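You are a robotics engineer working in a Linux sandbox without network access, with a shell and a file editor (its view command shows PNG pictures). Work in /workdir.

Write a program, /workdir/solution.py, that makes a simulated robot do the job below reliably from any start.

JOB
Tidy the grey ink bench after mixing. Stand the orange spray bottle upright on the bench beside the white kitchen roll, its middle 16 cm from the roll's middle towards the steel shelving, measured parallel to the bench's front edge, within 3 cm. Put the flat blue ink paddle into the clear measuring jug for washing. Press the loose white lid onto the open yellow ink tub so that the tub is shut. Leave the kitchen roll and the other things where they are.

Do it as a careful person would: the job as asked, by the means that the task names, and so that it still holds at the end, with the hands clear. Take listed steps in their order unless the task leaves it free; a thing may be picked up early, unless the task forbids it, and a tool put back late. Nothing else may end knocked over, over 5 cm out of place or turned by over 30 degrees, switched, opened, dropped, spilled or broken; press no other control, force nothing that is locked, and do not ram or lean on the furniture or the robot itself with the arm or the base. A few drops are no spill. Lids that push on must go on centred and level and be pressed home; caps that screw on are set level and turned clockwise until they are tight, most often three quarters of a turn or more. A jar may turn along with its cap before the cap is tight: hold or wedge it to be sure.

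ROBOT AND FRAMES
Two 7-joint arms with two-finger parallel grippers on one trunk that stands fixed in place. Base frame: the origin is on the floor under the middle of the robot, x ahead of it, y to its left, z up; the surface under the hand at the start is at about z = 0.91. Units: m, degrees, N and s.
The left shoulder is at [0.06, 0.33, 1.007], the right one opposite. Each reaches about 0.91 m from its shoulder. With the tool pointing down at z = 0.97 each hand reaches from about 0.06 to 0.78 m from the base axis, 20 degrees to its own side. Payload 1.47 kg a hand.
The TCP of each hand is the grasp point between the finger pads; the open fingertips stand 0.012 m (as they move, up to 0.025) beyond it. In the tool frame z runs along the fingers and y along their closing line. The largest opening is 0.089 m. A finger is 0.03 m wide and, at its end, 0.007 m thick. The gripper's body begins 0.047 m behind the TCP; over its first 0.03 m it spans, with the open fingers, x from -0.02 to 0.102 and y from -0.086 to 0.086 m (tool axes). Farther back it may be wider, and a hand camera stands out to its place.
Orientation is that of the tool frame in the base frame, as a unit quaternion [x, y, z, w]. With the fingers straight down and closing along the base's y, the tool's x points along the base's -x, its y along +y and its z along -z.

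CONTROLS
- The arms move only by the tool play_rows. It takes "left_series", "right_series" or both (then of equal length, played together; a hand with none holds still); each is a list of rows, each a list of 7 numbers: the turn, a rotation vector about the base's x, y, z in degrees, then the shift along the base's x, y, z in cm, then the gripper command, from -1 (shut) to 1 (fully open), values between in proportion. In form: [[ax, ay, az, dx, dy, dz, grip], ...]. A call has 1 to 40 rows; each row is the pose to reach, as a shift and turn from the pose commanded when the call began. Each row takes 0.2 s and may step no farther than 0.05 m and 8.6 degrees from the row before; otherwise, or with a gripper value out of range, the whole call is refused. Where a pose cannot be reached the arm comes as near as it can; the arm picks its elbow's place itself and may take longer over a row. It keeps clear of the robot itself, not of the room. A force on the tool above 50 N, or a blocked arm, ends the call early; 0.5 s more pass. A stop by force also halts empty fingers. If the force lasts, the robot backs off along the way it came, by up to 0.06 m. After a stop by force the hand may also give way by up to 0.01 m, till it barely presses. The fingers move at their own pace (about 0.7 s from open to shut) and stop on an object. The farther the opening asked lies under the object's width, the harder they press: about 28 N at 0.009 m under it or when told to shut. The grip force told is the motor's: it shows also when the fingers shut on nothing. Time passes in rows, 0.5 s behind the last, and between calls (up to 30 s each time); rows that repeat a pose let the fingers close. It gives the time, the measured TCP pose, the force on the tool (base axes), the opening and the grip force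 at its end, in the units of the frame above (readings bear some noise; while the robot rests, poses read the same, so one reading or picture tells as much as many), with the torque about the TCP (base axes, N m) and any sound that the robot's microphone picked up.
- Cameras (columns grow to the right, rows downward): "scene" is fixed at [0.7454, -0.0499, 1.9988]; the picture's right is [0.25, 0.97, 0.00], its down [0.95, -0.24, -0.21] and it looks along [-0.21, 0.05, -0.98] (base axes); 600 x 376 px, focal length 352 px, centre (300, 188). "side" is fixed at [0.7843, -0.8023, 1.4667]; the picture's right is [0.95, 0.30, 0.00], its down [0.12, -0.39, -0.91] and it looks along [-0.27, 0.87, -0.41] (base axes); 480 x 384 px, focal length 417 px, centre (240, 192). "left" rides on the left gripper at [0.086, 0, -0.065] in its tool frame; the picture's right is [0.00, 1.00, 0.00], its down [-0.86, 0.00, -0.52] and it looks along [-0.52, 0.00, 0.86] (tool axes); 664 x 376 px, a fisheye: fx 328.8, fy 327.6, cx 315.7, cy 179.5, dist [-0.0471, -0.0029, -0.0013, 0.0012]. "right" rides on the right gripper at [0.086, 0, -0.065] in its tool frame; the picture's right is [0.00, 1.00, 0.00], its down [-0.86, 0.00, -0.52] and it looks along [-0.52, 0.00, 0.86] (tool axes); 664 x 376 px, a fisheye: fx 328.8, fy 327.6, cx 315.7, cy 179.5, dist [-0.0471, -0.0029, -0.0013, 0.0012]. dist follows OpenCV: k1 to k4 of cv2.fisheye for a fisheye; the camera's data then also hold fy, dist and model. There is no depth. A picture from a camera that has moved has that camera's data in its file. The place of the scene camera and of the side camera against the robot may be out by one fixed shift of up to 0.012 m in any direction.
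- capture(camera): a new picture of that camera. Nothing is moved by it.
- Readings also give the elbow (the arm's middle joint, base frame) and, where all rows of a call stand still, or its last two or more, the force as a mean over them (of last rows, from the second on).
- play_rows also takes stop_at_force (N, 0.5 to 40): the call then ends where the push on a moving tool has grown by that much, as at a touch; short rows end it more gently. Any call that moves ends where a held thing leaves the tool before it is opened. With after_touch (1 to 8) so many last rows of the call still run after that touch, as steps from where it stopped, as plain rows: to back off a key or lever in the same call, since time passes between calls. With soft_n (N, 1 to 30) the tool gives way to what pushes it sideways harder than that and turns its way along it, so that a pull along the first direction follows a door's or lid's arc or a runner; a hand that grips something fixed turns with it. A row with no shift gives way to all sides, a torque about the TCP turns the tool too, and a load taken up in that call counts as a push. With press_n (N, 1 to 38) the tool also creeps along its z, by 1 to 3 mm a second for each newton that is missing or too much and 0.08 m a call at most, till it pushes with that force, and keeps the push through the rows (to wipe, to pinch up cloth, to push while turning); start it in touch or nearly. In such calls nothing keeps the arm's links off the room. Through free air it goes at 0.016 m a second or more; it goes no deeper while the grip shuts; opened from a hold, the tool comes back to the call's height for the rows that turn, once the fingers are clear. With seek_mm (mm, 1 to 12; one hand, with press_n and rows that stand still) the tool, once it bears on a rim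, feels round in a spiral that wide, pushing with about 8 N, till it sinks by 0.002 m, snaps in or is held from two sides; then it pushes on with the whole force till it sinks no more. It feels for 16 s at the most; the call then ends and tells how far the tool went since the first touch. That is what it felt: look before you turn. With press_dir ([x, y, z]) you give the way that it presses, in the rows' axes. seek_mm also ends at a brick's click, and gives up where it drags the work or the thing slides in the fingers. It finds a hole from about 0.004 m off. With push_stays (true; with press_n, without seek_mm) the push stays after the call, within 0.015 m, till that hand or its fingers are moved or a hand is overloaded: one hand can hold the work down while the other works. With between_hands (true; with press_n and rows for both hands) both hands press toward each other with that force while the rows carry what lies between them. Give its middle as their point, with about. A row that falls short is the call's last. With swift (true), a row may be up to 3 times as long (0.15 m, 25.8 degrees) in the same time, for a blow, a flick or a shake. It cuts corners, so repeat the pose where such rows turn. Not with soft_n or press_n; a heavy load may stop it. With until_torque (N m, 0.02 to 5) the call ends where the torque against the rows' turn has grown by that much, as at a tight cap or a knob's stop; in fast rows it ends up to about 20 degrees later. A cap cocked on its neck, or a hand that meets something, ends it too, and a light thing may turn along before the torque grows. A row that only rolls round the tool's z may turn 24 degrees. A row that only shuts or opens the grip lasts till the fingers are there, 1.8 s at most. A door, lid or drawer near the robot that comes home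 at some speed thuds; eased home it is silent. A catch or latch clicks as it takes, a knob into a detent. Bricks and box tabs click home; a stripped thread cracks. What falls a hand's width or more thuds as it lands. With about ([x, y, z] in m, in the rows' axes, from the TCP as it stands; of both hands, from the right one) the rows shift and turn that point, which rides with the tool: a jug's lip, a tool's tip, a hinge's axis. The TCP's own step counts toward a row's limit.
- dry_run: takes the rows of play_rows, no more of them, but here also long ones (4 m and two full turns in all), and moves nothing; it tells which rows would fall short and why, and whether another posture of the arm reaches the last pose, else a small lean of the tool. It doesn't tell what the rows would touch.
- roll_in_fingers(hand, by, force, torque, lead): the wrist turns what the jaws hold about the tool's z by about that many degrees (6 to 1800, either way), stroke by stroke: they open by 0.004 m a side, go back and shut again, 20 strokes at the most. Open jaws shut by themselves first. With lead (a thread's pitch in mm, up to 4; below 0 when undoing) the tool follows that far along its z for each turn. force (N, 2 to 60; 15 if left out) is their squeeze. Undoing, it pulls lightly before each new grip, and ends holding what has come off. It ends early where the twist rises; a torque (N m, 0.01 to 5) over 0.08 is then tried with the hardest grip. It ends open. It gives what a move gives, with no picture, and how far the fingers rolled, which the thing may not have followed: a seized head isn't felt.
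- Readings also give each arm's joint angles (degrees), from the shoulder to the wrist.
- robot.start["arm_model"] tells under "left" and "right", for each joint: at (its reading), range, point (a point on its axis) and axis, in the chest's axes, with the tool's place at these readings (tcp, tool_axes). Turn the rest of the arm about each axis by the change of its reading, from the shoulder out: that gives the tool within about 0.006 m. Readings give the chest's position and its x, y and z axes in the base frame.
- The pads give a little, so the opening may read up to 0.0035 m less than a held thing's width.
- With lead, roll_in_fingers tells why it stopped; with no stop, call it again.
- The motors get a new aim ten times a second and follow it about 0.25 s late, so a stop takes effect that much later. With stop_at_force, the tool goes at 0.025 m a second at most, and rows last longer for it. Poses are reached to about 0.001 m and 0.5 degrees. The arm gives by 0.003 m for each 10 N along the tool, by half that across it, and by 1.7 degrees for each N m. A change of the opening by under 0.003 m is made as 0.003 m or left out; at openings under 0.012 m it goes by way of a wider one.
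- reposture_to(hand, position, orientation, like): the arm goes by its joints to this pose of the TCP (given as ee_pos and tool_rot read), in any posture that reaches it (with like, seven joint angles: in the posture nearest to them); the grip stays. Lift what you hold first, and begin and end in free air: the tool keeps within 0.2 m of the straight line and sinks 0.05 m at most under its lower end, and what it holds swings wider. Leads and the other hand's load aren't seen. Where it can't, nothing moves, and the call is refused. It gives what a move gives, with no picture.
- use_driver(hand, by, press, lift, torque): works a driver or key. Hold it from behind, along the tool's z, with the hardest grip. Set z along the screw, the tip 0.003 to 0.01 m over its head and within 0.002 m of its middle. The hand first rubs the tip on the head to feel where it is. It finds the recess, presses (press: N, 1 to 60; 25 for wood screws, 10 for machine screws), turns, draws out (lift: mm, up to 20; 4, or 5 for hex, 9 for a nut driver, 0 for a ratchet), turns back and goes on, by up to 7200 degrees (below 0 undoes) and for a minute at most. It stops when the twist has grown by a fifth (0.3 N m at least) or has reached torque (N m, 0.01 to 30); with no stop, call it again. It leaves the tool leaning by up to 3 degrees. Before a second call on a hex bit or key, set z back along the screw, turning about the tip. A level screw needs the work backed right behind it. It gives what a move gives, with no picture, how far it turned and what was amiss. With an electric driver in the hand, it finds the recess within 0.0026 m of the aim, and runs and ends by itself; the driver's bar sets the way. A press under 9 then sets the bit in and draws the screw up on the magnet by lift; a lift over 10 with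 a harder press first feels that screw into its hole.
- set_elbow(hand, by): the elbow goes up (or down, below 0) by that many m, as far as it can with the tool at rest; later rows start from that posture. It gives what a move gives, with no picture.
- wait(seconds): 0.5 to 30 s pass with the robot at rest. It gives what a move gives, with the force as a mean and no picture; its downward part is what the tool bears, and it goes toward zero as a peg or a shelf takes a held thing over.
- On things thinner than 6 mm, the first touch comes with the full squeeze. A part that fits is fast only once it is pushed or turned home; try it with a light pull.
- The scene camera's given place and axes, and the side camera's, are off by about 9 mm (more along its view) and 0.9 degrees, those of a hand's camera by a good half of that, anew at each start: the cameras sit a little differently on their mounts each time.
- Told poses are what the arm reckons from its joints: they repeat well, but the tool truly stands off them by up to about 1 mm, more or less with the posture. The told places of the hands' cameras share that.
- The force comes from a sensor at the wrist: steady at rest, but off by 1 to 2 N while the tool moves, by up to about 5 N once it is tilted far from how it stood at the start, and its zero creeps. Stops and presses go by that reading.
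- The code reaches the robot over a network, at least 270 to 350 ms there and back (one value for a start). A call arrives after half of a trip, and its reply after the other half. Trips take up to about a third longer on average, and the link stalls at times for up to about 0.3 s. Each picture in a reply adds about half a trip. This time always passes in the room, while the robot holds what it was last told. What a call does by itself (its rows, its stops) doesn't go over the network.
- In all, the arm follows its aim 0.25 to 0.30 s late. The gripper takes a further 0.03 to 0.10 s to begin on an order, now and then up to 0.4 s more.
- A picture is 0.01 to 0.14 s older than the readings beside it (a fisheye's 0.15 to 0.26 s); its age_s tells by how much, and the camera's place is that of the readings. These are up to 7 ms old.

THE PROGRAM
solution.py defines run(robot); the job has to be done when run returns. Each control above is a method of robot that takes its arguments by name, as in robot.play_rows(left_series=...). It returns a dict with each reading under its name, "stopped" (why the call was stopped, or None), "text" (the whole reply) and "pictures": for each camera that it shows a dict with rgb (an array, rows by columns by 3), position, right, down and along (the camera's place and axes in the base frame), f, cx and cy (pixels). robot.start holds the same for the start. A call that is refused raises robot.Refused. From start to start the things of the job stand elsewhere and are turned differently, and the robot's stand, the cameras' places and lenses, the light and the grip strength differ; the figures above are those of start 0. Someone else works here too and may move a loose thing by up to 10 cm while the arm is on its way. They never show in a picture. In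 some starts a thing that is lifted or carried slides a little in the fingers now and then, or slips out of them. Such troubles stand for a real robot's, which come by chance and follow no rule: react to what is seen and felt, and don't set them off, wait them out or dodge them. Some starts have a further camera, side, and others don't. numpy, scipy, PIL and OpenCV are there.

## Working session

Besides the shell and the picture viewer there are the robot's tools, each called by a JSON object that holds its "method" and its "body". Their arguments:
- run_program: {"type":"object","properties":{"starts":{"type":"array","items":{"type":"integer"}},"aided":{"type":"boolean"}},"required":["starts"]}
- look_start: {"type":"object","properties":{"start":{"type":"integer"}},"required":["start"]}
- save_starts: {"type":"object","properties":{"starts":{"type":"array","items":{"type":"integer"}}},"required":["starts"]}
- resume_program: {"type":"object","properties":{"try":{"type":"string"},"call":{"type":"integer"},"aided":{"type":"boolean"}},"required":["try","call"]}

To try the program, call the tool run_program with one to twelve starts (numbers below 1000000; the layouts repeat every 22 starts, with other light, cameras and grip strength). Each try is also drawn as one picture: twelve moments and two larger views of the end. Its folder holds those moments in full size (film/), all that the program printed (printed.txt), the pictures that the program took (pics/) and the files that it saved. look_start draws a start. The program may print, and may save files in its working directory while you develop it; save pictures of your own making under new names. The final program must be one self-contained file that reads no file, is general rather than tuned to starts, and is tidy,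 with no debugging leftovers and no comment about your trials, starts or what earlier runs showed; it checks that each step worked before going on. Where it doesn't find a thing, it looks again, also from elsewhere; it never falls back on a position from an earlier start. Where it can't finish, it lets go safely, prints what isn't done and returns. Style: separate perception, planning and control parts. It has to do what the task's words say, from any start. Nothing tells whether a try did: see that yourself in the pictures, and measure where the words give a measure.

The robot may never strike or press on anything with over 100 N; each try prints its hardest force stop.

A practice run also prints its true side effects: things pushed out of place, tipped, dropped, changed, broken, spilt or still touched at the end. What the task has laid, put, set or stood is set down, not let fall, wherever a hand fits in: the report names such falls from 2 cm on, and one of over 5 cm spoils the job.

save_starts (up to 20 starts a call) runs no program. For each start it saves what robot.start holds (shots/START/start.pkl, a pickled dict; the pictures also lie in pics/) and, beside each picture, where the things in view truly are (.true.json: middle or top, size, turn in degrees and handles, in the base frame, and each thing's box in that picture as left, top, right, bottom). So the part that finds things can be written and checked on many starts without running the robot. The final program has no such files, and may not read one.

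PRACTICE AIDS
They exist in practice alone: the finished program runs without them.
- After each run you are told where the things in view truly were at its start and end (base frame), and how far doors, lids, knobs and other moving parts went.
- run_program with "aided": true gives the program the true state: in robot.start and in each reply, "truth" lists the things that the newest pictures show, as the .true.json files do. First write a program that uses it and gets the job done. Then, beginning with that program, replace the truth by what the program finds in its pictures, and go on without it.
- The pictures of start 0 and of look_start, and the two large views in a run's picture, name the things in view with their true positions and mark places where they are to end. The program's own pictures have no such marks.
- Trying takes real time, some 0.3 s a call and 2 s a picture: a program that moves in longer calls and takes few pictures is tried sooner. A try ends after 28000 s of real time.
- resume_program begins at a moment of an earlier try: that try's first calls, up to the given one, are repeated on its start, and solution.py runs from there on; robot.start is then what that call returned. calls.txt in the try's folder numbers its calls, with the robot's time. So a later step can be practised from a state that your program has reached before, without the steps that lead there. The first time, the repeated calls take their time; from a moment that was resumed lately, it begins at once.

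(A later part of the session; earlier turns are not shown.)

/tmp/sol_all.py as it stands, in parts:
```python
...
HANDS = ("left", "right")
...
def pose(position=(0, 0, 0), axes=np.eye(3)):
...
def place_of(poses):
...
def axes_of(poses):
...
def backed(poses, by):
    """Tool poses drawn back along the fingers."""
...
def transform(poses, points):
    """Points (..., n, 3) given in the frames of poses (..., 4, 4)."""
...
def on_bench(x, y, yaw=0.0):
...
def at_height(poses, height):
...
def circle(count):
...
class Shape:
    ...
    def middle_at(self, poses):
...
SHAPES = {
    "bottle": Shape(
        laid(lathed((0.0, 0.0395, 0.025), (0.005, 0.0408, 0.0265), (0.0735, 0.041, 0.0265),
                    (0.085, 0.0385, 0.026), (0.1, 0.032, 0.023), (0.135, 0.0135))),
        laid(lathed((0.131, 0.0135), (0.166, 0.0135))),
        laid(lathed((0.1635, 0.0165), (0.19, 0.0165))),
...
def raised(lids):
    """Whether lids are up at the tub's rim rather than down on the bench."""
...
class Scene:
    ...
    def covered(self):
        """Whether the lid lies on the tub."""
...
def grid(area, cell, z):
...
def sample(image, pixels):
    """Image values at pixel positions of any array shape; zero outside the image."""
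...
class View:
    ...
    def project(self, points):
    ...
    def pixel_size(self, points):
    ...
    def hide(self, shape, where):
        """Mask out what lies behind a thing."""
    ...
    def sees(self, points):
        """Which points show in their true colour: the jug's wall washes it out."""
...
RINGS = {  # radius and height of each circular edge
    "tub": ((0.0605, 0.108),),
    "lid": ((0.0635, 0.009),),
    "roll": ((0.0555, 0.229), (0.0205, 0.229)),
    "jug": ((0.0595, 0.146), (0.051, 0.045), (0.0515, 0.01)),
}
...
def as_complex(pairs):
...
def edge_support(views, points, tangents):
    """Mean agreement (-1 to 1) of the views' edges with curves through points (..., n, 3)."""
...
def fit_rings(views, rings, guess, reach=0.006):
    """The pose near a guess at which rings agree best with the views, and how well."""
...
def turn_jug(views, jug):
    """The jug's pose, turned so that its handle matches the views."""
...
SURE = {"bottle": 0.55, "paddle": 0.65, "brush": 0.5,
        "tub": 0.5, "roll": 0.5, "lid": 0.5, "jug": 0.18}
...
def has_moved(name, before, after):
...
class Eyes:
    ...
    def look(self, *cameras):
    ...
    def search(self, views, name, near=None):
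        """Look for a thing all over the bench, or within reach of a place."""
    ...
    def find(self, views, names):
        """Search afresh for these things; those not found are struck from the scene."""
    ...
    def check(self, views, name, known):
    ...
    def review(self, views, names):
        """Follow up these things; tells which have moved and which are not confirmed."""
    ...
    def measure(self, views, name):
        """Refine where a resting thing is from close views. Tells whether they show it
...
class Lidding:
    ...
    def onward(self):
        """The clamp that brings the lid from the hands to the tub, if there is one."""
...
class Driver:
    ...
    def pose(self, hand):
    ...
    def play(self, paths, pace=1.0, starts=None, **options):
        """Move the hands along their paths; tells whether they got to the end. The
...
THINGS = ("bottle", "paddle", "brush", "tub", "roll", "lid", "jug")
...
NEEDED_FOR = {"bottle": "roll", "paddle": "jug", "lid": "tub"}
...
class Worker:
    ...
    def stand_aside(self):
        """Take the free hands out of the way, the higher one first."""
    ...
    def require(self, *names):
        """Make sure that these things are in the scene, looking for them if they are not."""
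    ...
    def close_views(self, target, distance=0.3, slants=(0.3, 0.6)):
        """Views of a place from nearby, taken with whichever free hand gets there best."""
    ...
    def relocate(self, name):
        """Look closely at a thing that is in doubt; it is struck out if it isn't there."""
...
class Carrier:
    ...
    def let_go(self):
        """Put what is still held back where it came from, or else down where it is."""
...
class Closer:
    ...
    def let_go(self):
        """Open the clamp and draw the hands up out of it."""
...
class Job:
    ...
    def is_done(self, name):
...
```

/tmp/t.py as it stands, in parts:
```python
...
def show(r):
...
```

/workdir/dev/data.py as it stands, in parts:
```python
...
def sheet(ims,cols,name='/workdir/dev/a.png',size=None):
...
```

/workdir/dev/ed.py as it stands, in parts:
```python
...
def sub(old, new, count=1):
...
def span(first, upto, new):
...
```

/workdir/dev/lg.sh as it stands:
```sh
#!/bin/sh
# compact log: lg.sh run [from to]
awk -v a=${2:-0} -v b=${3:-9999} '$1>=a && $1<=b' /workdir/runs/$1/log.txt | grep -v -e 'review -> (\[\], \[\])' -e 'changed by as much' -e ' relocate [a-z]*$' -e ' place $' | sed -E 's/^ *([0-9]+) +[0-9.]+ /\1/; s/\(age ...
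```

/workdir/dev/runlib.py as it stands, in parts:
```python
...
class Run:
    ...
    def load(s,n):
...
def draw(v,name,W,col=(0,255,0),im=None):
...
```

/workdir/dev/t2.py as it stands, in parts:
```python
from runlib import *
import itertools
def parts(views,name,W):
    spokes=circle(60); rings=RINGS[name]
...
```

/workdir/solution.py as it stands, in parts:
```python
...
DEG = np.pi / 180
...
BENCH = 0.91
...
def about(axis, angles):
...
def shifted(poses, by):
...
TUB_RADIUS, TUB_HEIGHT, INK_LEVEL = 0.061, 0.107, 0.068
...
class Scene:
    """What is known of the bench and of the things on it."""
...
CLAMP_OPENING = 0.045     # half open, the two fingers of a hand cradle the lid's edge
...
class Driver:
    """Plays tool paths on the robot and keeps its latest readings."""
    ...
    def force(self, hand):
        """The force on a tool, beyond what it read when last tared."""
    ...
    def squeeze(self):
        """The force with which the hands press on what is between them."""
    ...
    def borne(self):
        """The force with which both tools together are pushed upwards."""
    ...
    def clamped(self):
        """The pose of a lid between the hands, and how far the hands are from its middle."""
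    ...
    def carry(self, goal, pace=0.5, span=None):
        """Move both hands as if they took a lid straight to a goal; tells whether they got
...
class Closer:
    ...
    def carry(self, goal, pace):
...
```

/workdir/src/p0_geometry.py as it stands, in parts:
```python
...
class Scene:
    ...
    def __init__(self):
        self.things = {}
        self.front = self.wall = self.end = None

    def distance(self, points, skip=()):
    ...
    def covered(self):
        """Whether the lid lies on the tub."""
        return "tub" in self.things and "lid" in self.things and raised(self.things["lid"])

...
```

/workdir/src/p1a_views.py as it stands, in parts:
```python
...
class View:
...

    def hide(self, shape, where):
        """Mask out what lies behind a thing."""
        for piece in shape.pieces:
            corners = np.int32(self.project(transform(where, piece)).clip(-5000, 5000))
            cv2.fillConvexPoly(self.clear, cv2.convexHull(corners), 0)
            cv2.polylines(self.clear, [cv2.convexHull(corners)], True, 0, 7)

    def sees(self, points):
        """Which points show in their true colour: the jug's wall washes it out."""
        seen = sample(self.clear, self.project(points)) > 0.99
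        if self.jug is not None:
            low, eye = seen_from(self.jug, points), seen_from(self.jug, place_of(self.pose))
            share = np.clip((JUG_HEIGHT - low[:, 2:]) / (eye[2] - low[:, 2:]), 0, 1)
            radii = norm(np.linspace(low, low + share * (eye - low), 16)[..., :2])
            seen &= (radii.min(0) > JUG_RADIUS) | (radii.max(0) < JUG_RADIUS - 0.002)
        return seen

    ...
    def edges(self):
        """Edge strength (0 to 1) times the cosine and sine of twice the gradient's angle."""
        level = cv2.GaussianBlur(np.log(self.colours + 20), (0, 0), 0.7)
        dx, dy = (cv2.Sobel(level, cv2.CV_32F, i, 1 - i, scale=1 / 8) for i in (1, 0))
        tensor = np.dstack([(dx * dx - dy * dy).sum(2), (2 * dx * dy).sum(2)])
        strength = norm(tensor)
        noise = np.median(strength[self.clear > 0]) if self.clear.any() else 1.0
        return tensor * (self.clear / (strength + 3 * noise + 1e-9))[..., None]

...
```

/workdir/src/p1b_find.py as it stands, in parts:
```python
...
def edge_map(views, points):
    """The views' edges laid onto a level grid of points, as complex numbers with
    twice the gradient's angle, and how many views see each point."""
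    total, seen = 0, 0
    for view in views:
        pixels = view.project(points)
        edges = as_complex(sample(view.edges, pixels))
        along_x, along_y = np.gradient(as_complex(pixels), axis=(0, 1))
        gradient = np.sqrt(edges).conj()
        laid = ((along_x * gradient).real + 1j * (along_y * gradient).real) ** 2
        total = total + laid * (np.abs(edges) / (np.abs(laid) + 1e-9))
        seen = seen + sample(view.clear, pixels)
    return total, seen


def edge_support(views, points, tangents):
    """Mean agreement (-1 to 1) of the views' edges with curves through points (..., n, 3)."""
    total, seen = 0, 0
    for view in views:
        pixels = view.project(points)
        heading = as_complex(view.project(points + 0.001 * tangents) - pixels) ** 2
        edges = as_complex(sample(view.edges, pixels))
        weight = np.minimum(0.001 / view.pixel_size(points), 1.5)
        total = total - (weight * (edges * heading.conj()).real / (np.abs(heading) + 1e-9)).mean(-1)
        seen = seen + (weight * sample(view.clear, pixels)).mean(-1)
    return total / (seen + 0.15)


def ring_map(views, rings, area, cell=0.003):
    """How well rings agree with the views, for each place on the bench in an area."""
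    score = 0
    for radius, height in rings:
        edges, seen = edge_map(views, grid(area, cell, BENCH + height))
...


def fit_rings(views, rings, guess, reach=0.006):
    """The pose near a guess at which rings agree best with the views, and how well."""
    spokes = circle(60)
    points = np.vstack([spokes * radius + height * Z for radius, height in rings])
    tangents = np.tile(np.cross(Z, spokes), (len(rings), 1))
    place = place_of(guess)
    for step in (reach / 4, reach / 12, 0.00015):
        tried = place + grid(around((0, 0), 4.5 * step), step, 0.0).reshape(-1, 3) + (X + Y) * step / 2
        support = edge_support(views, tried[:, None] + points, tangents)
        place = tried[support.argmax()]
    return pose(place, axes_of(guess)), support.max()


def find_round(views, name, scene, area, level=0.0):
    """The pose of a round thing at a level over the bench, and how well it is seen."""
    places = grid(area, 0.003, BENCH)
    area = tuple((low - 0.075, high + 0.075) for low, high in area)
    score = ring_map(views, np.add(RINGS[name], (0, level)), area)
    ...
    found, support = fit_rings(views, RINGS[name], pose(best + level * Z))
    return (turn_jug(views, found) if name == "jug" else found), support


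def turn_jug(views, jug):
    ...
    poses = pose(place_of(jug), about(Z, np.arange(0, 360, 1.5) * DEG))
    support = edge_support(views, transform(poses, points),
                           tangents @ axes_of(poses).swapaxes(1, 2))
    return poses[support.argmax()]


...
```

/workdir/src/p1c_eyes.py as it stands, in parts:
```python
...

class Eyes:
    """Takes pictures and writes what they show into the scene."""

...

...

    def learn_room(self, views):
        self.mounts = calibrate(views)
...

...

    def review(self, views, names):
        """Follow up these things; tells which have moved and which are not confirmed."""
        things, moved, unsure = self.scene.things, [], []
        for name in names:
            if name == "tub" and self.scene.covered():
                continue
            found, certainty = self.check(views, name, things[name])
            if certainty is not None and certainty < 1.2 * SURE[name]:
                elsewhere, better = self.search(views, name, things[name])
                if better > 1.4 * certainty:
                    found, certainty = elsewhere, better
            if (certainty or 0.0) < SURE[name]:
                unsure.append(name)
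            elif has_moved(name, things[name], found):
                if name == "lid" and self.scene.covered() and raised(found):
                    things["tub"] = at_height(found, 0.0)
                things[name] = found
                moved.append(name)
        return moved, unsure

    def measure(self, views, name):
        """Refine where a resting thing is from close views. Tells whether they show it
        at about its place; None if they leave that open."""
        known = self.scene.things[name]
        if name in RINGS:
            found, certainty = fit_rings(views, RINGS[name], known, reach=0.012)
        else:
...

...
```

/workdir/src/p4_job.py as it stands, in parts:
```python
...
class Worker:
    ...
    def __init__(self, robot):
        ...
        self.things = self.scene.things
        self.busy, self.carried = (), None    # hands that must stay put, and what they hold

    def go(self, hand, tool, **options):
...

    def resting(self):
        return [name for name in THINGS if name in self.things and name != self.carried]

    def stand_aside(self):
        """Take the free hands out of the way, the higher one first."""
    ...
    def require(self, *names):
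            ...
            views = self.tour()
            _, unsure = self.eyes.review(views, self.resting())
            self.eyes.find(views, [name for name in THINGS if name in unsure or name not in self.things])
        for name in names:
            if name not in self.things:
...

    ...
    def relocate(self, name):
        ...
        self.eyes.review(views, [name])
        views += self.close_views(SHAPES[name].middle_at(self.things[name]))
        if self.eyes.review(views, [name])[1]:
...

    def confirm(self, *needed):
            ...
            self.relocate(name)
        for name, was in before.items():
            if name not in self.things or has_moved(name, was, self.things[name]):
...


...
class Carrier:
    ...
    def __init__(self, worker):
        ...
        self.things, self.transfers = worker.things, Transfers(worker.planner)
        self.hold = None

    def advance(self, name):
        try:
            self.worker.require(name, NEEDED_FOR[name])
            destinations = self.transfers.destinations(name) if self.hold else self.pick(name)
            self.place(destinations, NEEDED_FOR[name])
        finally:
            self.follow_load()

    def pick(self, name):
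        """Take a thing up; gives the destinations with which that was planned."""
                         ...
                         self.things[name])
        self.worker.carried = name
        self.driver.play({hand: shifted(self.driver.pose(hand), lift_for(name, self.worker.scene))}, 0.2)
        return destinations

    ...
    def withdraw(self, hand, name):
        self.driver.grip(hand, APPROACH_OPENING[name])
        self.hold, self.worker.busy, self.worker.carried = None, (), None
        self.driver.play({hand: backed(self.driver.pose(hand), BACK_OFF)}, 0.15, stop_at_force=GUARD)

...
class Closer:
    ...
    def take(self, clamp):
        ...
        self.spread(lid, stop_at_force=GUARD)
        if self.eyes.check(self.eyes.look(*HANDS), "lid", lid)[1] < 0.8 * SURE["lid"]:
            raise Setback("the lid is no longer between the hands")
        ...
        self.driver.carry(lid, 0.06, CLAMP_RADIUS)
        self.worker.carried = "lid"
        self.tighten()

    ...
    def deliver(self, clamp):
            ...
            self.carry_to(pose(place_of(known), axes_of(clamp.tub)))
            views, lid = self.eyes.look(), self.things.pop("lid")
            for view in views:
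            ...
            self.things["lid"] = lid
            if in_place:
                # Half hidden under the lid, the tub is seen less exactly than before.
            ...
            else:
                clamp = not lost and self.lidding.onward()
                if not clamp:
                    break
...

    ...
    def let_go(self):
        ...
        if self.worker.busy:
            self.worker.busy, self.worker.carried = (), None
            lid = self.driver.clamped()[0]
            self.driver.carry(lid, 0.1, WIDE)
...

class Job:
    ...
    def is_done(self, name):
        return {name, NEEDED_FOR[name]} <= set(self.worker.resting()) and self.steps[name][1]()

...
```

```bash
cd /workdir/dev; cp -r ../src ../src_bak2; cat > e1.py <<'E'
from ed import *
sub("import itertools\nfrom contextlib","import copy\nimport itertools\nfrom contextlib")
span('''    def hide(self, shape, where):''','''    def sees(self''','''    def without(self, shape, where):
        """The same view, with a thing and what lies behind it masked out."""
        view = copy.copy(self)
        view.clear = self.clear.copy()
        for piece in shape.pieces:
            corners = np.int32(self.project(transform(where, piece)).clip(-5000, 5000))
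            cv2.fillConvexPoly(view.clear, cv2.convexHull(corners), 0)
            cv2.polylines(view.clear, [cv2.convexHull(corners)], True, 0, 7)
        return view

''')
sub('''        return tensor * (self.clear / (strength + 3 * noise + 1e-9))[..., None]''','''        return tensor / (strength + 3 * noise + 1e-9)[..., None]''')
sub('''        pixels = view.project(points)
        edges = as_complex(sample(view.edges, pixels))
        along_x''','''        pixels = view.project(points)
        edges, clear = as_complex(sample(view.edges, pixels)), sample(view.clear, pixels)
        along_x''')
sub('''        total = total + laid * (np.abs(edges) / (np.abs(laid) + 1e-9))
        seen = seen + sample(view.clear, pixels)
''','''        total = total + laid * (clear * np.abs(edges) / (np.abs(laid) + 1e-9))
        seen = seen + clear
''')
span('''def edge_support(views''','''def ring_map''','''def edge_support(views, points, tangents):
    """Mean agreement (-1 to 1) of the views' edges with curves through points (..., n, 3),
    and how well these show: a view in which a pixel spans a millimetre counts as one."""
    total, seen = 0, 0
    for view in views:
        pixels = view.project(points)
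        heading = as_complex(view.project(points + 0.001 * tangents) - pixels) ** 2
        agreement = -(as_complex(sample(view.edges, pixels)) * heading.conj()).real
        weight = sample(view.clear, pixels) * np.minimum(0.001 / view.pixel_size(points), 1.5)
        total = total + (weight * agreement / (np.abs(heading) + 1e-9)).mean(-1)
        seen = seen + weight.mean(-1)
    return total / (seen + 0.15), seen


''')
span('''def fit_rings(views''','''def find_round''','''def fit_rings(views, rings, guess, reach=0.006):
    """The pose near a guess at which rings agree best with the views, and how well they
    do; that is None where the views hardly show the place."""
    spokes = circle(60)
    points = np.vstack([spokes * radius + height * Z for radius, height in rings])
    tangents = np.tile(np.cross(Z, spokes), (len(rings), 1))
    steps = grid(((-4, 5), (-4, 5)), 1, 0.0).reshape(-1, 3)
    place = place_of(guess)
    for step in (reach / 4, reach / 12, 0.00015):
        support, seen = edge_support(views, (place + step * steps)[:, None] + points, tangents)
        place = place + step * steps[support.argmax()]
    if seen.mean() < 0.27:
        return guess, None
    return pose(place, axes_of(guess)), support.max()


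''')
sub('''    return (turn_jug(views, found) if name == "jug" else found), support
''','''    return (turn_jug(views, found) if name == "jug" else found), support or 0.0
''')
sub('''    support = edge_support(views, transform(poses, points),
                           tangents @ axes_of(poses).swapaxes(1, 2))''','''    support, _ = edge_support(views, transform(poses, points),
                              tangents @ axes_of(poses).swapaxes(1, 2))''')
# scene knows what is carried
sub('''        self.things = {}
        self.front = self.wall = self.end = None
''','''        self.things, self.carried = {}, None
        self.front = self.wall = self.end = None

    def resting(self):
        return [name for name in self.things if name != self.carried]
''')
sub('''        return "tub" in self.things and "lid" in self.things and raised(self.things["lid"])''','''        return {"tub", "lid"} <= set(self.resting()) and raised(self.things["lid"])''')
sub('''    def learn_room(self''','''    def past_load(self, views):
        """The views, as far as the carried thing is not in the way."""
        name = self.scene.carried
        if name not in self.scene.things:
            return views
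        return [view.without(SHAPES[name], self.scene.things[name]) for view in views]

    def learn_room(self''')
span('''    def review(self, views''','''    def measure(self''','''    def review(self, views, names):
        """Follow up these things; tells which have moved, which are missing from their
        places, and which are out of sight."""
        things, views = self.scene.things, self.past_load(views)
        moved, missing, unseen = [], [], []
        for name in names:
            if name == "tub" and self.scene.covered():
                continue
            found, certainty = self.check(views, name, things[name])
            if certainty is None:
                unseen.append(name)
                continue
            if certainty < 1.2 * SURE[name]:
                elsewhere, better = self.search(views, name, things[name])
                if better > 1.4 * certainty:
                    found, certainty = elsewhere, better
            if certainty < SURE[name]:
                missing.append(name)
            elif has_moved(name, things[name], found):
                if name == "lid" and self.scene.covered() and raised(found):
                    things["tub"] = at_height(found, 0.0)
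                things[name] = found
                moved.append(name)
        return Review(moved, missing, unseen)

''')
sub('''class Eyes:
''','''class Review(NamedTuple):
    moved: list
    missing: list
    unseen: list


class Eyes:
''')
sub('''        known = self.scene.things[name]
        if name in RINGS:
            found, certainty = fit_rings(views, RINGS[name], known, reach=0.012)''','''        known, views = self.scene.things[name], self.past_load(views)
        if name in RINGS:
            found, certainty = fit_rings(views, RINGS[name], known, reach=0.012)''')
sub('''        self.busy, self.carried = (), None    # hands that must stay put, and what they hold
''','''        self.busy = ()    # the hands that must stay where they are
''')
sub('''    def resting(self):
        return [name for name in THINGS if name in self.things and name != self.carried]

''','''    def release(self):
        self.busy, self.scene.carried = (), None

''')
sub('''            _, unsure = self.eyes.review(views, self.resting())
            self.eyes.find(views, [name for name in THINGS if name in unsure or name not in self.things])
''','''            missing = self.eyes.review(views, self.scene.resting()).missing
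            self.eyes.find(views, [name for name in THINGS
                                   if name in missing or name not in self.things])
''')
span('''        views += self.close_views(SHAPES''','''        for name, was in before''','''        close = self.close_views(SHAPES[name].middle_at(self.things[name]))
        if not self.eyes.review(views + close, [name]).missing:
            self.eyes.measure(views + close, name)
        elif close or not self.busy:
            self.eyes.find(views + close, [name])
        self.stand_aside()

    def confirm(self, *needed):
        """Check with all cameras that things are where they were thought to be, and look
        closer if needed ones don't show. Gives the views, unless something has been moved."""
        views, before = self.eyes.look(), dict(self.things)
        moved, missing, unseen = self.eyes.review(views, self.scene.resting())
        for name in moved + [name for name in missing + unseen if name in needed]:
            self.relocate(name)
''')
sub('''        try:
            self.worker.require(name, NEEDED_FOR[name])
            destinations =''','''        try:
            self.worker.require(name, NEEDED_FOR[name])
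        except Setback:
            self.let_go()    # with both hands free the search goes better
            raise
        try:
            destinations =''')
sub('''        self.worker.carried = name
''','''        self.worker.scene.carried = name
''')
sub('''        self.hold, self.worker.busy, self.worker.carried = None, (), None
        self.driver.play({hand: backed(''','''        self.hold = None
        self.worker.release()
        self.driver.play({hand: backed(''')
sub('''                self.hold, self.worker.busy, self.worker.carried = None, (), None
''','''                self.hold = None
                self.worker.release()
''')
sub('''        self.worker.carried = "lid"
''','''        self.worker.scene.carried = "lid"
''')
sub('''        if self.eyes.check(self.eyes.look(*HANDS), "lid", lid)[1] < 0.8 * SURE["lid"]:''','''        if self.eyes.measure(self.eyes.look(*HANDS), "lid") is False:''')
span('''            views, lid = self.eyes.look(), self.things.pop("lid")''','''            if in_place:''','''            views = self.eyes.look()
            in_place = self.eyes.measure(views, "tub")
''')
sub('''                clamp = not lost and self.lidding.onward()
''','''                clamp = self.eyes.review(views, ["tub"]).moved and self.lidding.onward()
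''')
sub('''            self.worker.busy, self.worker.carried = (), None
            lid = self''','''            self.worker.release()
            lid = self''')
sub("set(self.worker.resting()) and","set(self.worker.scene.resting()) and")
sub('''        self.worker.require(name, NEEDED_FOR[name])

    def work_on''','''        self.worker.require(name, NEEDED_FOR[name])
        if self.is_done(name):
            self.worker.confirm(NEEDED_FOR[name])

    def work_on''')
E
python e1.py; grep -n "carried\|resting()" ../src/*.py | cut -c1-150; ./lg.sh 022_start4 115 300 | head -50; ./lg.sh 022_start4 640 900
```

```text
../src/p0_geometry.py:331:        self.things, self.carried = {}, None
../src/p0_geometry.py:335:        return [name for name in self.things if name != self.carried]
../src/p0_geometry.py:352:        return {"tub", "lid"} <= set(self.resting()) and raised(self.things["lid"])
../src/p1c_eyes.py:47:        """The views, as far as the carried thing is not in the way."""
../src/p1c_eyes.py:48:        name = self.scene.carried
../src/p2a_paths.py:69:    load: np.ndarray = None   # balls round what is carried, in the tool frame
../src/p2c_lid.py:66:        carried = line(*(at_height(end, CARRY_HEIGHT) for end in clamps), 8)
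../src/p2c_lid.py:67:        total += crowding(apart, 0.012) + crowding(room_for("lid", carried, self.scene, ("tub",)).min(1), 0.005)
../src/p4_job.py:37:        self.busy, self.scene.carried = (), None
../src/p4_job.py:74:            missing = self.eyes.review(views, self.scene.resting()).missing
../src/p4_job.py:111:        moved, missing, unseen = self.eyes.review(views, self.scene.resting())
../src/p4_job.py:163:        self.worker.scene.carried = name
../src/p4_job.py:334:        self.worker.scene.carried = "lid"
../src/p4_job.py:353:        raise Setback("the lid cannot be carried on")
../src/p4_job.py:442:        return {name, NEEDED_FOR[name]} <= set(self.worker.scene.resting()) and self.steps[name][1]()
115 clamp (.399 .120 .910) yaw120 el0 (.413 -.124 .910) yaw105 el0 
115 bring 
123  m lid True 0.89 (.398 .121 .910) yaw0 el0 err[-1.9,0.2,-0.2] 
129  carry (.398 .121 .910) yaw120 el0 r.0749 sq0.6 dz-0.5 Fz -0.2 -0.1 
130  carry (.398 .121 .910) yaw120 el0 r.0748 sq3.9 dz-0.5 Fz 0.3 0.1 
131  carry (.399 .120 .909) yaw120 el0 r.0748 sq8.1 dz-0.1 Fz 1.3 0.6 
132  carry (.400 .120 .909) yaw121 el0 r.0746 sq11.9 dz0.0 Fz 2.5 0.7 
133  carry (.401 .119 .909) yaw121 el0 r.0745 sq15.1 dz-0.1 Fz 4.0 1.3 
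133  deliver 
134   carry (.401 .119 1.033) yaw121 el0 r.0745 sq16.8 dz-0.2 Fz 0.1 -0.3 
135   carry (.412 -.123 1.035) yaw104 el0 r.0747 sq20.2 dz-3.1 Fz -0.4 0.7 
139   m tub True 0.52 (.417 -.124 .910) yaw0 el0 err[4.2,0.2,-0.5] 
262   seat False calls 123 moved [0. 0. 0.] (.419 -.126 1.015) yaw105 el0 z1.0154 err[2.0,-1.5,-0.5]
263   carry (.418 -.126 1.033) yaw105 el0 r.0745 sq16.3 dz0.9 Fz -0.2 -0.2 
264   carry (.413 -.125 1.035) yaw105 el0 r.0742 sq17.1 dz-0.7 Fz -0.4 -0.4 
268   m tub True 0.57 (.408 -.123 .910) yaw0 el0 err[-2.5,-0.5,-0.5] 
713   seat False calls 136 moved [0. 0. 0.] (.413 -.123 1.015) yaw105 el0 z1.0148 err[0.3,-0.1,-0.5]
714   carry (.413 -.124 1.034) yaw105 el0 r.0744 sq16.4 dz-0.5 Fz -1.6 -1.4 
715   carry (.408 -.122 1.035) yaw105 el0 r.0743 sq16.6 dz0.1 Fz -1.8 -1.2 
719   m tub True 0.54 (.401 -.123 .910) yaw0 el0 err[-6.1,-1.4,-0.5] 
777   seat True calls 58 moved [4.2 1.5 0. ] (.405 -.122 1.011) yaw105 el0 z1.0106 err[-4.1,-1.4,-0.5]
778     ! play_rows {'stopped': 'stopped in row 5 (left hand): the held thing left the tool
778  carry (.403 -.121 1.012) yaw105 el0 r.0836 sq0.2 dz2.9 Fz -2.0 -1.1 
787  m lid True 0.87 (.402 -.122 1.011) yaw105 el0 err[-1.1,-1.0,-1.7] 
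788 press 
789  grip right .0000 
796  touch True dz 1.8 F[-0.93 -0.5  -0.35] [26,-16,4,120,1,76,-30] 
797     ! play_rows {'heard': 'snap'}
797  press None [ .4027 -.1219  1.0451] F[-4.77 -2.74 17.02] 
805  m lid True 0.81 (.402 -.121 1.012) yaw105 el0 err[-1.6,0.2,0.7] 
810 END {'bottle': '(.539 .244 .910) yaw-165 el90','paddle': '(.760 -.046 1.019) yaw137 el-58','roll': '(.527 .403 .910) yaw0 el0','lid': '(.402 -.121 1.012) yaw105 el0'}
```

```bash
cd /workdir; cat dev/build.sh; cat > dev/x1.py <<'E'

def run(robot):
    np.set_printoptions(precision=4, suppress=True, linewidth=200)
    d=Driver(robot); d.asked={h:CLAMP_OPENING for h in HANDS}
    def truth():
        r=robot.capture(camera='scene'); T={t['name']:t for t in r['truth']}
        if 'yellow ink tub' not in T:
            r=robot.capture(camera='left'); T.update({t['name']:t for t in r['truth']})
        return T['yellow ink tub lid'],T['yellow ink tub']
    def show(tag):
        l,t=truth(); c=d.clamped()[0]
        print(tag,'clamp',place_of(c),'lid-clamp',(np.array(l['centre'])-place_of(c))*1e3,'tilt',l['tilt'],'lid-tub',(np.array(l['centre'])-t['centre'])[:2]*1e3,'tub',t['centre'][:2],'sq%.1f'%d.squeeze(),'dz%.1f'%((d.pose('left')-d.pose('right'))[2,3]*1e3),'Fz %.1f %.1f'%(d.force('left')[2],d.force('right')[2]))
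        return np.array(l['centre']),np.array(t['centre'])
    print(truth())
    d.reply=robot.wait(seconds=0.5)
    d.span=d.clamped()[1]-0.0025
    l,t=show('start')
    c=d.clamped()[0]; goal=shifted(c,(t-l)*(1,1,0))
    for depth in (-0.008,-0.004,-0.002,0,0.001,0.002,0.003,0.0045,0.006,-0.004):
        d.carry(at_height(goal,TUB_HEIGHT-depth),0.05); l,t=show('depth %.4f'%depth)
        if depth<0: goal=shifted(goal,(t-l)*(1,1,0))
E
cat src/p*.py dev/x1.py > solution.py
```

```text
#!/bin/sh
cd /workdir; cat src/p*.py > solution.py; [ "$1" = final ] || cat dev/tail.py >> solution.py; python -m py_compile solution.py && wc -l solution.py
```

{"method": "resume_program", "body": {"try": "022_start4", "call": 139, "aided": true}}

```text
start 4: the program ran to its end; ended at 415 s after 23 calls; force stops 0; side effects: yellow ink/cap is still touched; picture: runs/023_start4/film.png
truly, at the start (base frame, m): small spray bottle middle [0.726, 0.045, 1.003], turned 56.0 degrees; ink bench worktop top [0.538, 0.05, 0.91], turned -90.0 degrees; blue ink paddle middle [0.285, 0.131, 0.916], turned 90.0 degrees; measuring jug middle [0.73, -0.032, 0.982], turned -156.0 degrees; yellow ink tub middle [0.413, -0.124, 0.964], turned -25.0 degrees; yellow ink tub lid middle [0.4, 0.121, 0.915], turned 90.0 degrees; kitchen roll middle [0.528, 0.404, 1.025], turned 90.0 degrees; scrubbing brush middle [0.554, 0.037, 0.952], turned 92.0 degrees; sponge middle [0.45, -0.37, 0.926]
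truly, at the end (base frame, m): small spray bottle middle [0.542, 0.238, 1.022], turned 105.0 degrees; ink bench worktop top [0.538, 0.05, 0.91], turned -90.0 degrees; blue ink paddle middle [0.76, -0.045, 1.021], turned 137.0 degrees; measuring jug middle [0.729, -0.034, 0.982], turned -154.0 degrees; yellow ink tub middle [0.412, -0.124, 0.964], turned -25.0 degrees; yellow ink tub lid middle [0.412, -0.124, 1.022], turned 74.0 degrees; scrubbing brush middle [0.554, 0.037, 0.952], turned 92.0 degrees; sponge middle [0.45, -0.37, 0.926]; small spray bottle trigger middle [0.55, 0.208, 1.09], turned to -0.0 degrees (shut 0.0, open 20.0); kitchen scale tare button middle [0.675, -0.364, 0.929], slid to -0.0 (shut 0.0, open 0.002); mixing cup middle [0.5, -0.5, 0.955], turned 90.0 degrees; mixing cup middle [0.35, -0.5, 0.955], turned 90.0 degrees; kitchen scale middle [0.73, -0.45, 0.919], turned -180.0 degrees
truly, parts that move: small spray bottle trigger turns from 0 (shut) to 20 (open) degrees: -0 at the start, -0 to -0 on the way, -0 at the end; kitchen scale tare button slides from 0 (shut) to 2 (open) mm: -0 at the start, -0 to -0 on the way, -0 at the end
({'name': 'yellow ink tub lid', 'centre': [0.413, -0.123, 1.041], 'size': [0.13, 0.13, 0.01], 'yaw': 74.0, 'tilt': 1, 'foot_top_z': [1.034, 1.047]}, {'name': 'yellow ink tub', 'centre': [0.413, -0.124, 0.964], 'size': [0.122, 0.122, 0.107], 'yaw': -25.0, 'tilt': 0, 'foot_top_z': [0.91, 1.017]})
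start clamp [ 0.4118 -0.1233  1.0352] lid-clamp [1.2 0.3 5.8] tilt 1 lid-tub [0. 1.] tub [0.413, -0.124] sq20.5 dz-2.4 Fz -0.3 0.2
depth -0.0080 clamp [ 0.4118 -0.1239  1.025 ] lid-clamp [ 1.2  -0.1   6.05] tilt 0 lid-tub [0. 0.] tub [0.413, -0.124] sq18.5 dz-0.3 Fz 0.1 -0.2
depth -0.0040 clamp [ 0.4118 -0.1247  1.0218] lid-clamp [ 0.2 -0.3  5.2] tilt 1 lid-tub [-1. -1.] tub [0.413, -0.124] sq16.3 dz1.0 Fz 0.0 0.0
depth -0.0020 clamp [ 0.4127 -0.1229  1.0187] lid-clamp [ 0.35 -0.1   5.3 ] tilt 0 lid-tub [0. 1.] tub [0.413, -0.124] sq16.7 dz0.4 Fz -0.1 -0.1
depth 0.0000 clamp [ 0.413  -0.1246  1.0167] lid-clamp [1.05 0.6  5.35] tilt 0 lid-tub [1. 0.] tub [0.413, -0.124] sq16.6 dz-0.3 Fz -0.3 0.2
depth 0.0010 clamp [ 0.4131 -0.1244  1.0162] lid-clamp [0.9  0.35 5.75] tilt 0 lid-tub [1. 0.] tub [0.413, -0.124] sq17.6 dz0.9 Fz -0.1 0.3
depth 0.0020 clamp [ 0.4125 -0.1242  1.016 ] lid-clamp [0.45 0.25 5.95] tilt 0 lid-tub [0. 0.] tub [0.413, -0.124] sq17.5 dz0.1 Fz 2.4 1.2
depth 0.0030 clamp [ 0.4128 -0.1241  1.0154] lid-clamp [0.2 0.1 5.6] tilt 1 lid-tub [0. 0.] tub [0.413, -0.124] sq17.6 dz0.8 Fz 3.6 1.5
depth 0.0045 clamp [ 0.4131 -0.1244  1.0134] lid-clamp [0.9 0.4 6.6] tilt 3 lid-tub [1. 0.] tub [0.413, -0.124] sq18.3 dz2.2 Fz 7.8 1.4
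depth 0.0060 clamp [ 0.4133 -0.1245  1.0131] lid-clamp [0.75 0.45 6.95] tilt 3 lid-tub [1. 0.] tub [0.413, -0.124] sq18.4 dz1.7 Fz 12.0 2.8
depth -0.0040 clamp [ 0.4117 -0.1238  1.0154] lid-clamp [ 0.3  -0.2   6.55] tilt 4 lid-tub [0. 0.] tub [0.412, -0.124] sq14.1 dz-5.7 Fz -0.5 -0.2
```

```bash
cd /workdir/dev; cat > t1.py <<'E'
from runlib import *
ims=[]
for name,ns in (('022_start4',(137,138)),('022_start9',None),('022_start11',None)):
    r=Run(name)
    if ns is None:
        ns=[v['n'] for v in r.V if 'lid' in v['things'] and v['things']['lid'][2,3]>1.03 and v['camera'] in HANDS][:2]
    for v in r.views(*ns):
        c=v.rec['truth']['tub'][0]; W=on_bench(c[0],c[1])
        m=v.without(SHAPES['lid'],v.rec['things']['lid'])
        im=draw(v,'tub',W); im=draw(v,'lid',v.rec['things']['lid'],(255,0,255),im); im=(im*(0.6+0.4*m.clear[...,None])).astype(np.uint8)
        ims.append(im)
sheet(ims,2,size=(996,564))
E
python t1.py
```

```text
(no output)
```

View /workdir/dev/a.png

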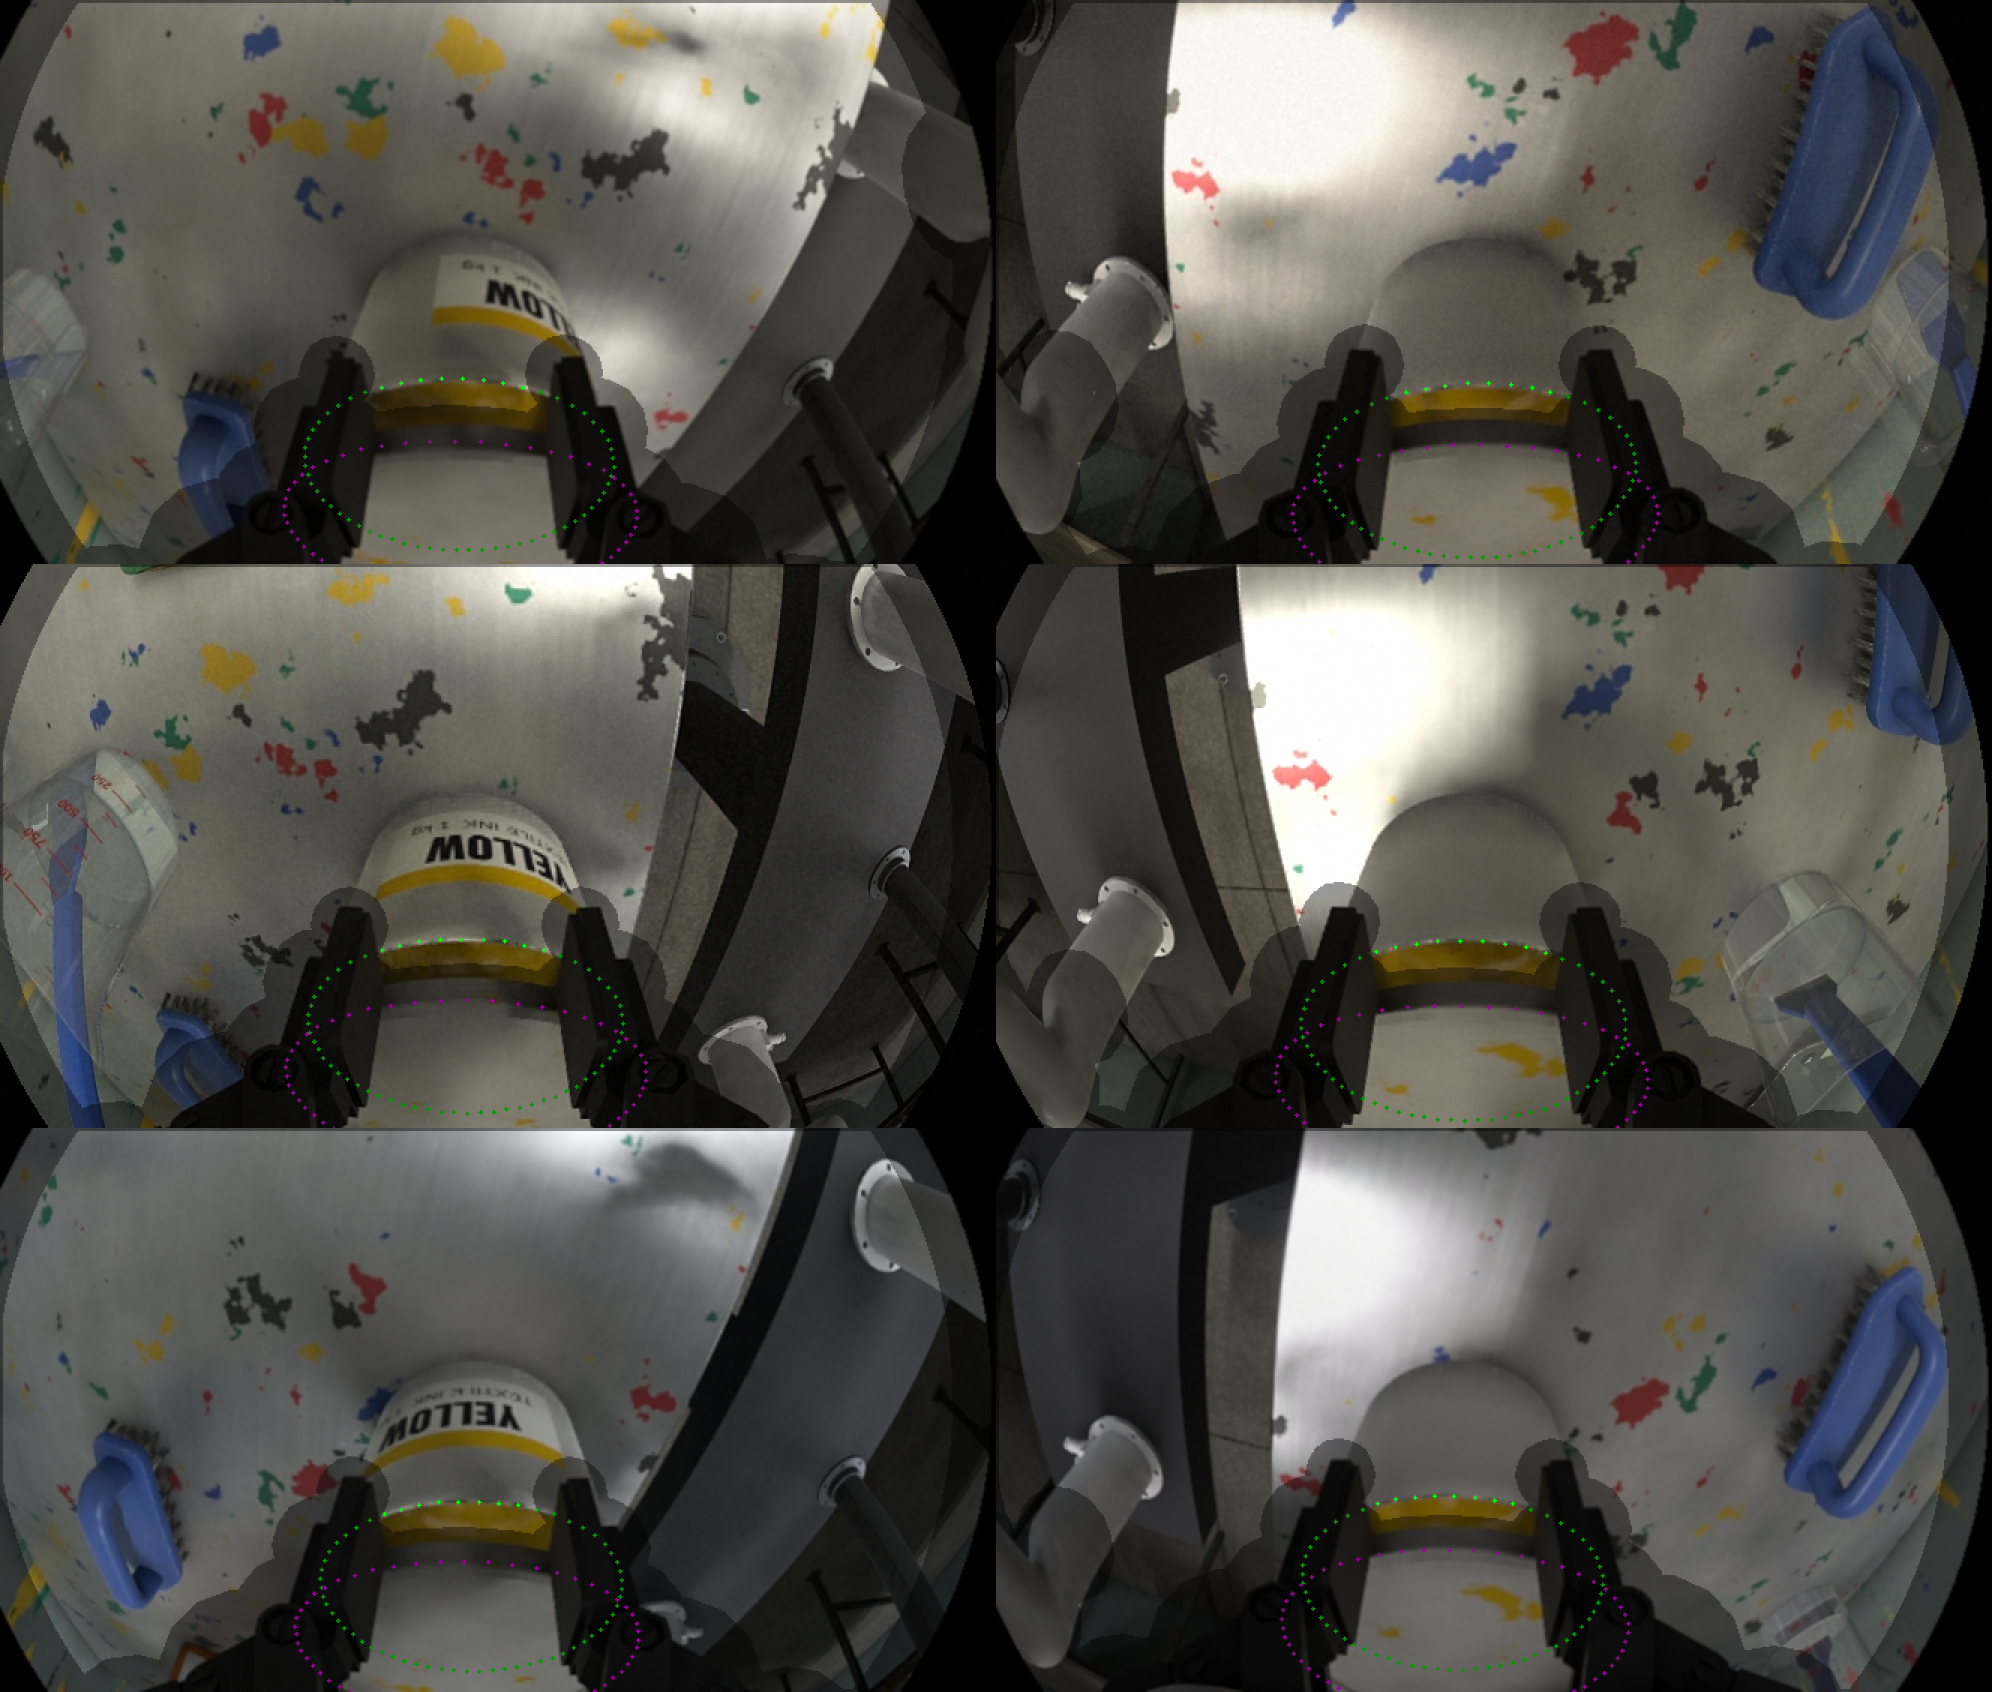

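```bash
cd /workdir; cat > dev/x1.py <<'E'

def run(robot):
    np.set_printoptions(precision=4, suppress=True, linewidth=200)
    d=Driver(robot); d.asked={h:CLAMP_OPENING for h in HANDS}
    sc=Scene(); eyes=Eyes(d,sc); eyes.mounts={k:np.array(v) for k,v in MOUNTS.items()}
    def truth():
        r=robot.capture(camera='left'); T={t['name']:t for t in r['truth']}
        return T['yellow ink tub lid'],T['yellow ink tub']
    def show(tag):
        l,t=truth(); c=d.clamped()[0]
        print(tag,'z%.1f'%((c[2,3]-BENCH-TUB_HEIGHT)*1e3),'lid-clamp',((np.array(l['centre'])-place_of(c))*1e3).round(1),'tilt',l['tilt'],'lid-tub',((np.array(l['centre'])-t['centre'])*1e3).round(),'tub',t['centre'][:2],t['tilt'],'sq%.1f'%d.squeeze(),'Fz %.1f %.1f'%(d.force('left')[2],d.force('right')[2]))
        return np.array(l['centre']),np.array(t['centre'])
    d.reply=robot.wait(seconds=0.5)
    d.span=d.clamped()[1]-0.0025
    l,t=show('start'); A=axes_of(d.clamped()[0])
    sc.carried='lid'
    for h in (0.05,0.08,0.11):
        d.carry(at_height(pose(t,A),TUB_HEIGHT+h),0.3); sc.things['lid']=d.clamped()[0]
        v=eyes.past_load(eyes.look(*HANDS)); W,c=fit_rings(v,RINGS['tub'],on_bench(t[0]+.003,t[1]-.002),0.012)
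        print('look',h,c,(place_of(W)-t)[:2]*1e3)
    def tilted(tub,along,depth,tilt):
        edge=tub@pose((TUB_RADIUS+along,0,TUB_HEIGHT-depth),about(Y,tilt))
        return edge@pose(-TUB_RADIUS*X)
    for err in ((0,0),(0,2.5),(-3,-2),(3,0),(0,-4),(2,4)):
        l,t=truth(); tub=on_bench(*t['centre'][:2])@pose(axes=A)@pose((err[0]*1e-3,err[1]*1e-3,0))
        print('ERR',err)
        d.carry(tilted(tub,0.005,-0.004,6*DEG),0.2); hang=d.borne(); log=[]
        for depth in (0.002,0.003,0.004):
            d.carry(tilted(tub,0.005,depth,6*DEG),0.05); log.append(d.borne()-hang)
            if log[-1]>1.5: break
        d.carry(tilted(tub,-0.004,depth,6*DEG),0.03); log.append(d.borne()-hang)
        show('  dragged')
        for tilt in (3,1.5,0):
            d.carry(tilted(tub,-0.005,0.0035,tilt*DEG),0.05); log.append(d.borne()-hang)
        show('  level %s'%np.round(log,1))
        d.carry(at_height(d.clamped()[0],TUB_HEIGHT+0.012),0.2)
E
cat > dev/mkx.py <<'E'
import sys,pickle,glob
M=pickle.load(open('/workdir/runs/%s/dev.pkl'%sys.argv[1],'rb'))
s=''.join(open(f).read() for f in sorted(glob.glob('/workdir/src/p*.py')))
s+='\nMOUNTS=%r\nROOM=%r\n'%({k:v.tolist() for k,v in M['mounts'].items()},tuple(map(float,M['room'])))+open(sys.argv[2]).read()
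open('/workdir/solution.py','w').write(s)
E
python dev/mkx.py 022_start4 dev/x1.py
```

```text
(no output)
```

{"method": "resume_program", "body": {"try": "022_start4", "call": 139, "aided": true}}

```text
start 4: the program ran to its end; ended at 592 s after 83 calls; force stops 0; side effects: yellow ink/cap is still touched; picture: runs/024_start4/film.png
truly, at the start (base frame, m): small spray bottle middle [0.726, 0.045, 1.003], turned 56.0 degrees; ink bench worktop top [0.538, 0.05, 0.91], turned -90.0 degrees; blue ink paddle middle [0.285, 0.131, 0.916], turned 90.0 degrees; measuring jug middle [0.73, -0.032, 0.982], turned -156.0 degrees; yellow ink tub middle [0.413, -0.124, 0.964], turned -25.0 degrees; yellow ink tub lid middle [0.4, 0.121, 0.915], turned 90.0 degrees; kitchen roll middle [0.528, 0.404, 1.025], turned 90.0 degrees; scrubbing brush middle [0.554, 0.037, 0.952], turned 92.0 degrees; sponge middle [0.45, -0.37, 0.926]
truly, at the end (base frame, m): small spray bottle middle [0.542, 0.238, 1.022], turned 105.0 degrees; ink bench worktop top [0.538, 0.05, 0.91], turned -90.0 degrees; blue ink paddle middle [0.76, -0.045, 1.021], turned 137.0 degrees; measuring jug middle [0.729, -0.034, 0.982], turned -154.0 degrees; yellow ink tub middle [0.425, -0.152, 0.964], turned -21.0 degrees; yellow ink tub lid middle [0.42, -0.152, 1.032], turned 74.0 degrees; sponge middle [0.45, -0.37, 0.926]; scrubbing brush middle [0.554, 0.037, 0.952], turned 92.0 degrees; mixing cup middle [0.5, -0.5, 0.955], turned 90.0 degrees; kitchen scale tare button middle [0.675, -0.364, 0.929], slid to -0.0 (shut 0.0, open 0.002); mixing cup middle [0.35, -0.5, 0.955], turned 90.0 degrees; kitchen scale middle [0.73, -0.45, 0.919], turned -180.0 degrees
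truly, parts that move: kitchen scale tare button slides from 0 (shut) to 2 (open) mm: -0 at the start, -0 to -0 on the way, -0 at the end
start z18.2 lid-clamp [1.2 0.3 5.8] tilt 1 lid-tub [ 0.  1. 77.] tub [0.413, -0.124] 0 sq20.5 Fz -0.4 0.3
look 0.05 0.7171302097661211 [-1.7  -1.85]
look 0.08 0.7651436753447673 [-1.15 -1.  ]
look 0.11 0.7850243324790482 [-1.  0.]
ERR (0, 0)
  dragged z2.1 lid-clamp [ 0.6 -1.6  5.9] tilt 6 lid-tub [ 0.  1. 61.] tub [0.414, -0.127] 0 sq17.2 Fz -2.1 1.5
  level [ 0.3 -0.1 -0.2 -0.4  0.  -0.   0.4] z-3.1 lid-clamp [-0.1  0.4  6.1] tilt 0 lid-tub [ 0.  0. 56.] tub [0.414, -0.129] 0 sq17.5 Fz 0.0 0.2
ERR (0, 2.5)
  dragged z3.7 lid-clamp [ 0.5 -1.5  5.3] tilt 5 lid-tub [-3.  0. 62.] tub [0.415, -0.132] 0 sq17.5 Fz 2.8 1.4
  level [-0.2 -0.3 -0.6  4.3  4.9  7.2 10.1] z-1.9 lid-clamp [-0.  -0.6  5.9] tilt 2 lid-tub [-3. -1. 57.] tub [0.416, -0.134] 0 sq16.9 Fz 7.0 3.0
ERR (-3, -2)
  dragged z1.3 lid-clamp [ 1.3 -1.7  5.7] tilt 6 lid-tub [ 0.  1. 60.] tub [0.42, -0.14] 0 sq16.1 Fz -1.3 1.0
  level [-0.2  1.5  2.4  0.1 -0.  -0.   0.1] z-3.5 lid-clamp [0.1 0.1 5.5] tilt 2 lid-tub [ 0.  0. 55.] tub [0.42, -0.141] 0 sq16.9 Fz -0.1 -0.2
ERR (3, 0)
  dragged z2.3 lid-clamp [ 0.6 -2.2  5.7] tilt 5 lid-tub [ 0.  0. 61.] tub [0.42, -0.141] 0 sq16.9 Fz -1.8 1.4
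  level [-0.1  0.  -0.2  0.   0.1  0.1  0.1] z-3.7 lid-clamp [ 0.4 -0.1  5.7] tilt 2 lid-tub [ 0.  0. 55.] tub [0.421, -0.143] 0 sq17.5 Fz -0.4 0.1
ERR (0, -4)
  dragged z3.1 lid-clamp [ 0.7 -1.5  5.9] tilt 5 lid-tub [ 3.  3. 62.] tub [0.423, -0.147] 0 sq16.8 Fz 0.7 1.4
  level [ 0.9  0.3  1.5  2.8  5.2  6.4 11.2] z-2.0 lid-clamp [ 0.7 -0.3  5.9] tilt 1 lid-tub [ 3.  1. 57.] tub [0.424, -0.148] 0 sq17.9 Fz 5.3 5.2
ERR (2, 4)
  dragged z3.2 lid-clamp [ 0.8 -1.6  6.8] tilt 5 lid-tub [-4.  1. 63.] tub [0.425, -0.15] 0 sq17.5 Fz -0.1 1.7
  level [0.  0.1 0.2 2.1 3.1 4.5 8.4] z-2.0 lid-clamp [0.1 0.2 7. ] tilt 1 lid-tub [-4.  0. 58.] tub [0.425, -0.152] 0 sq16.1 Fz 2.9 5.0
```

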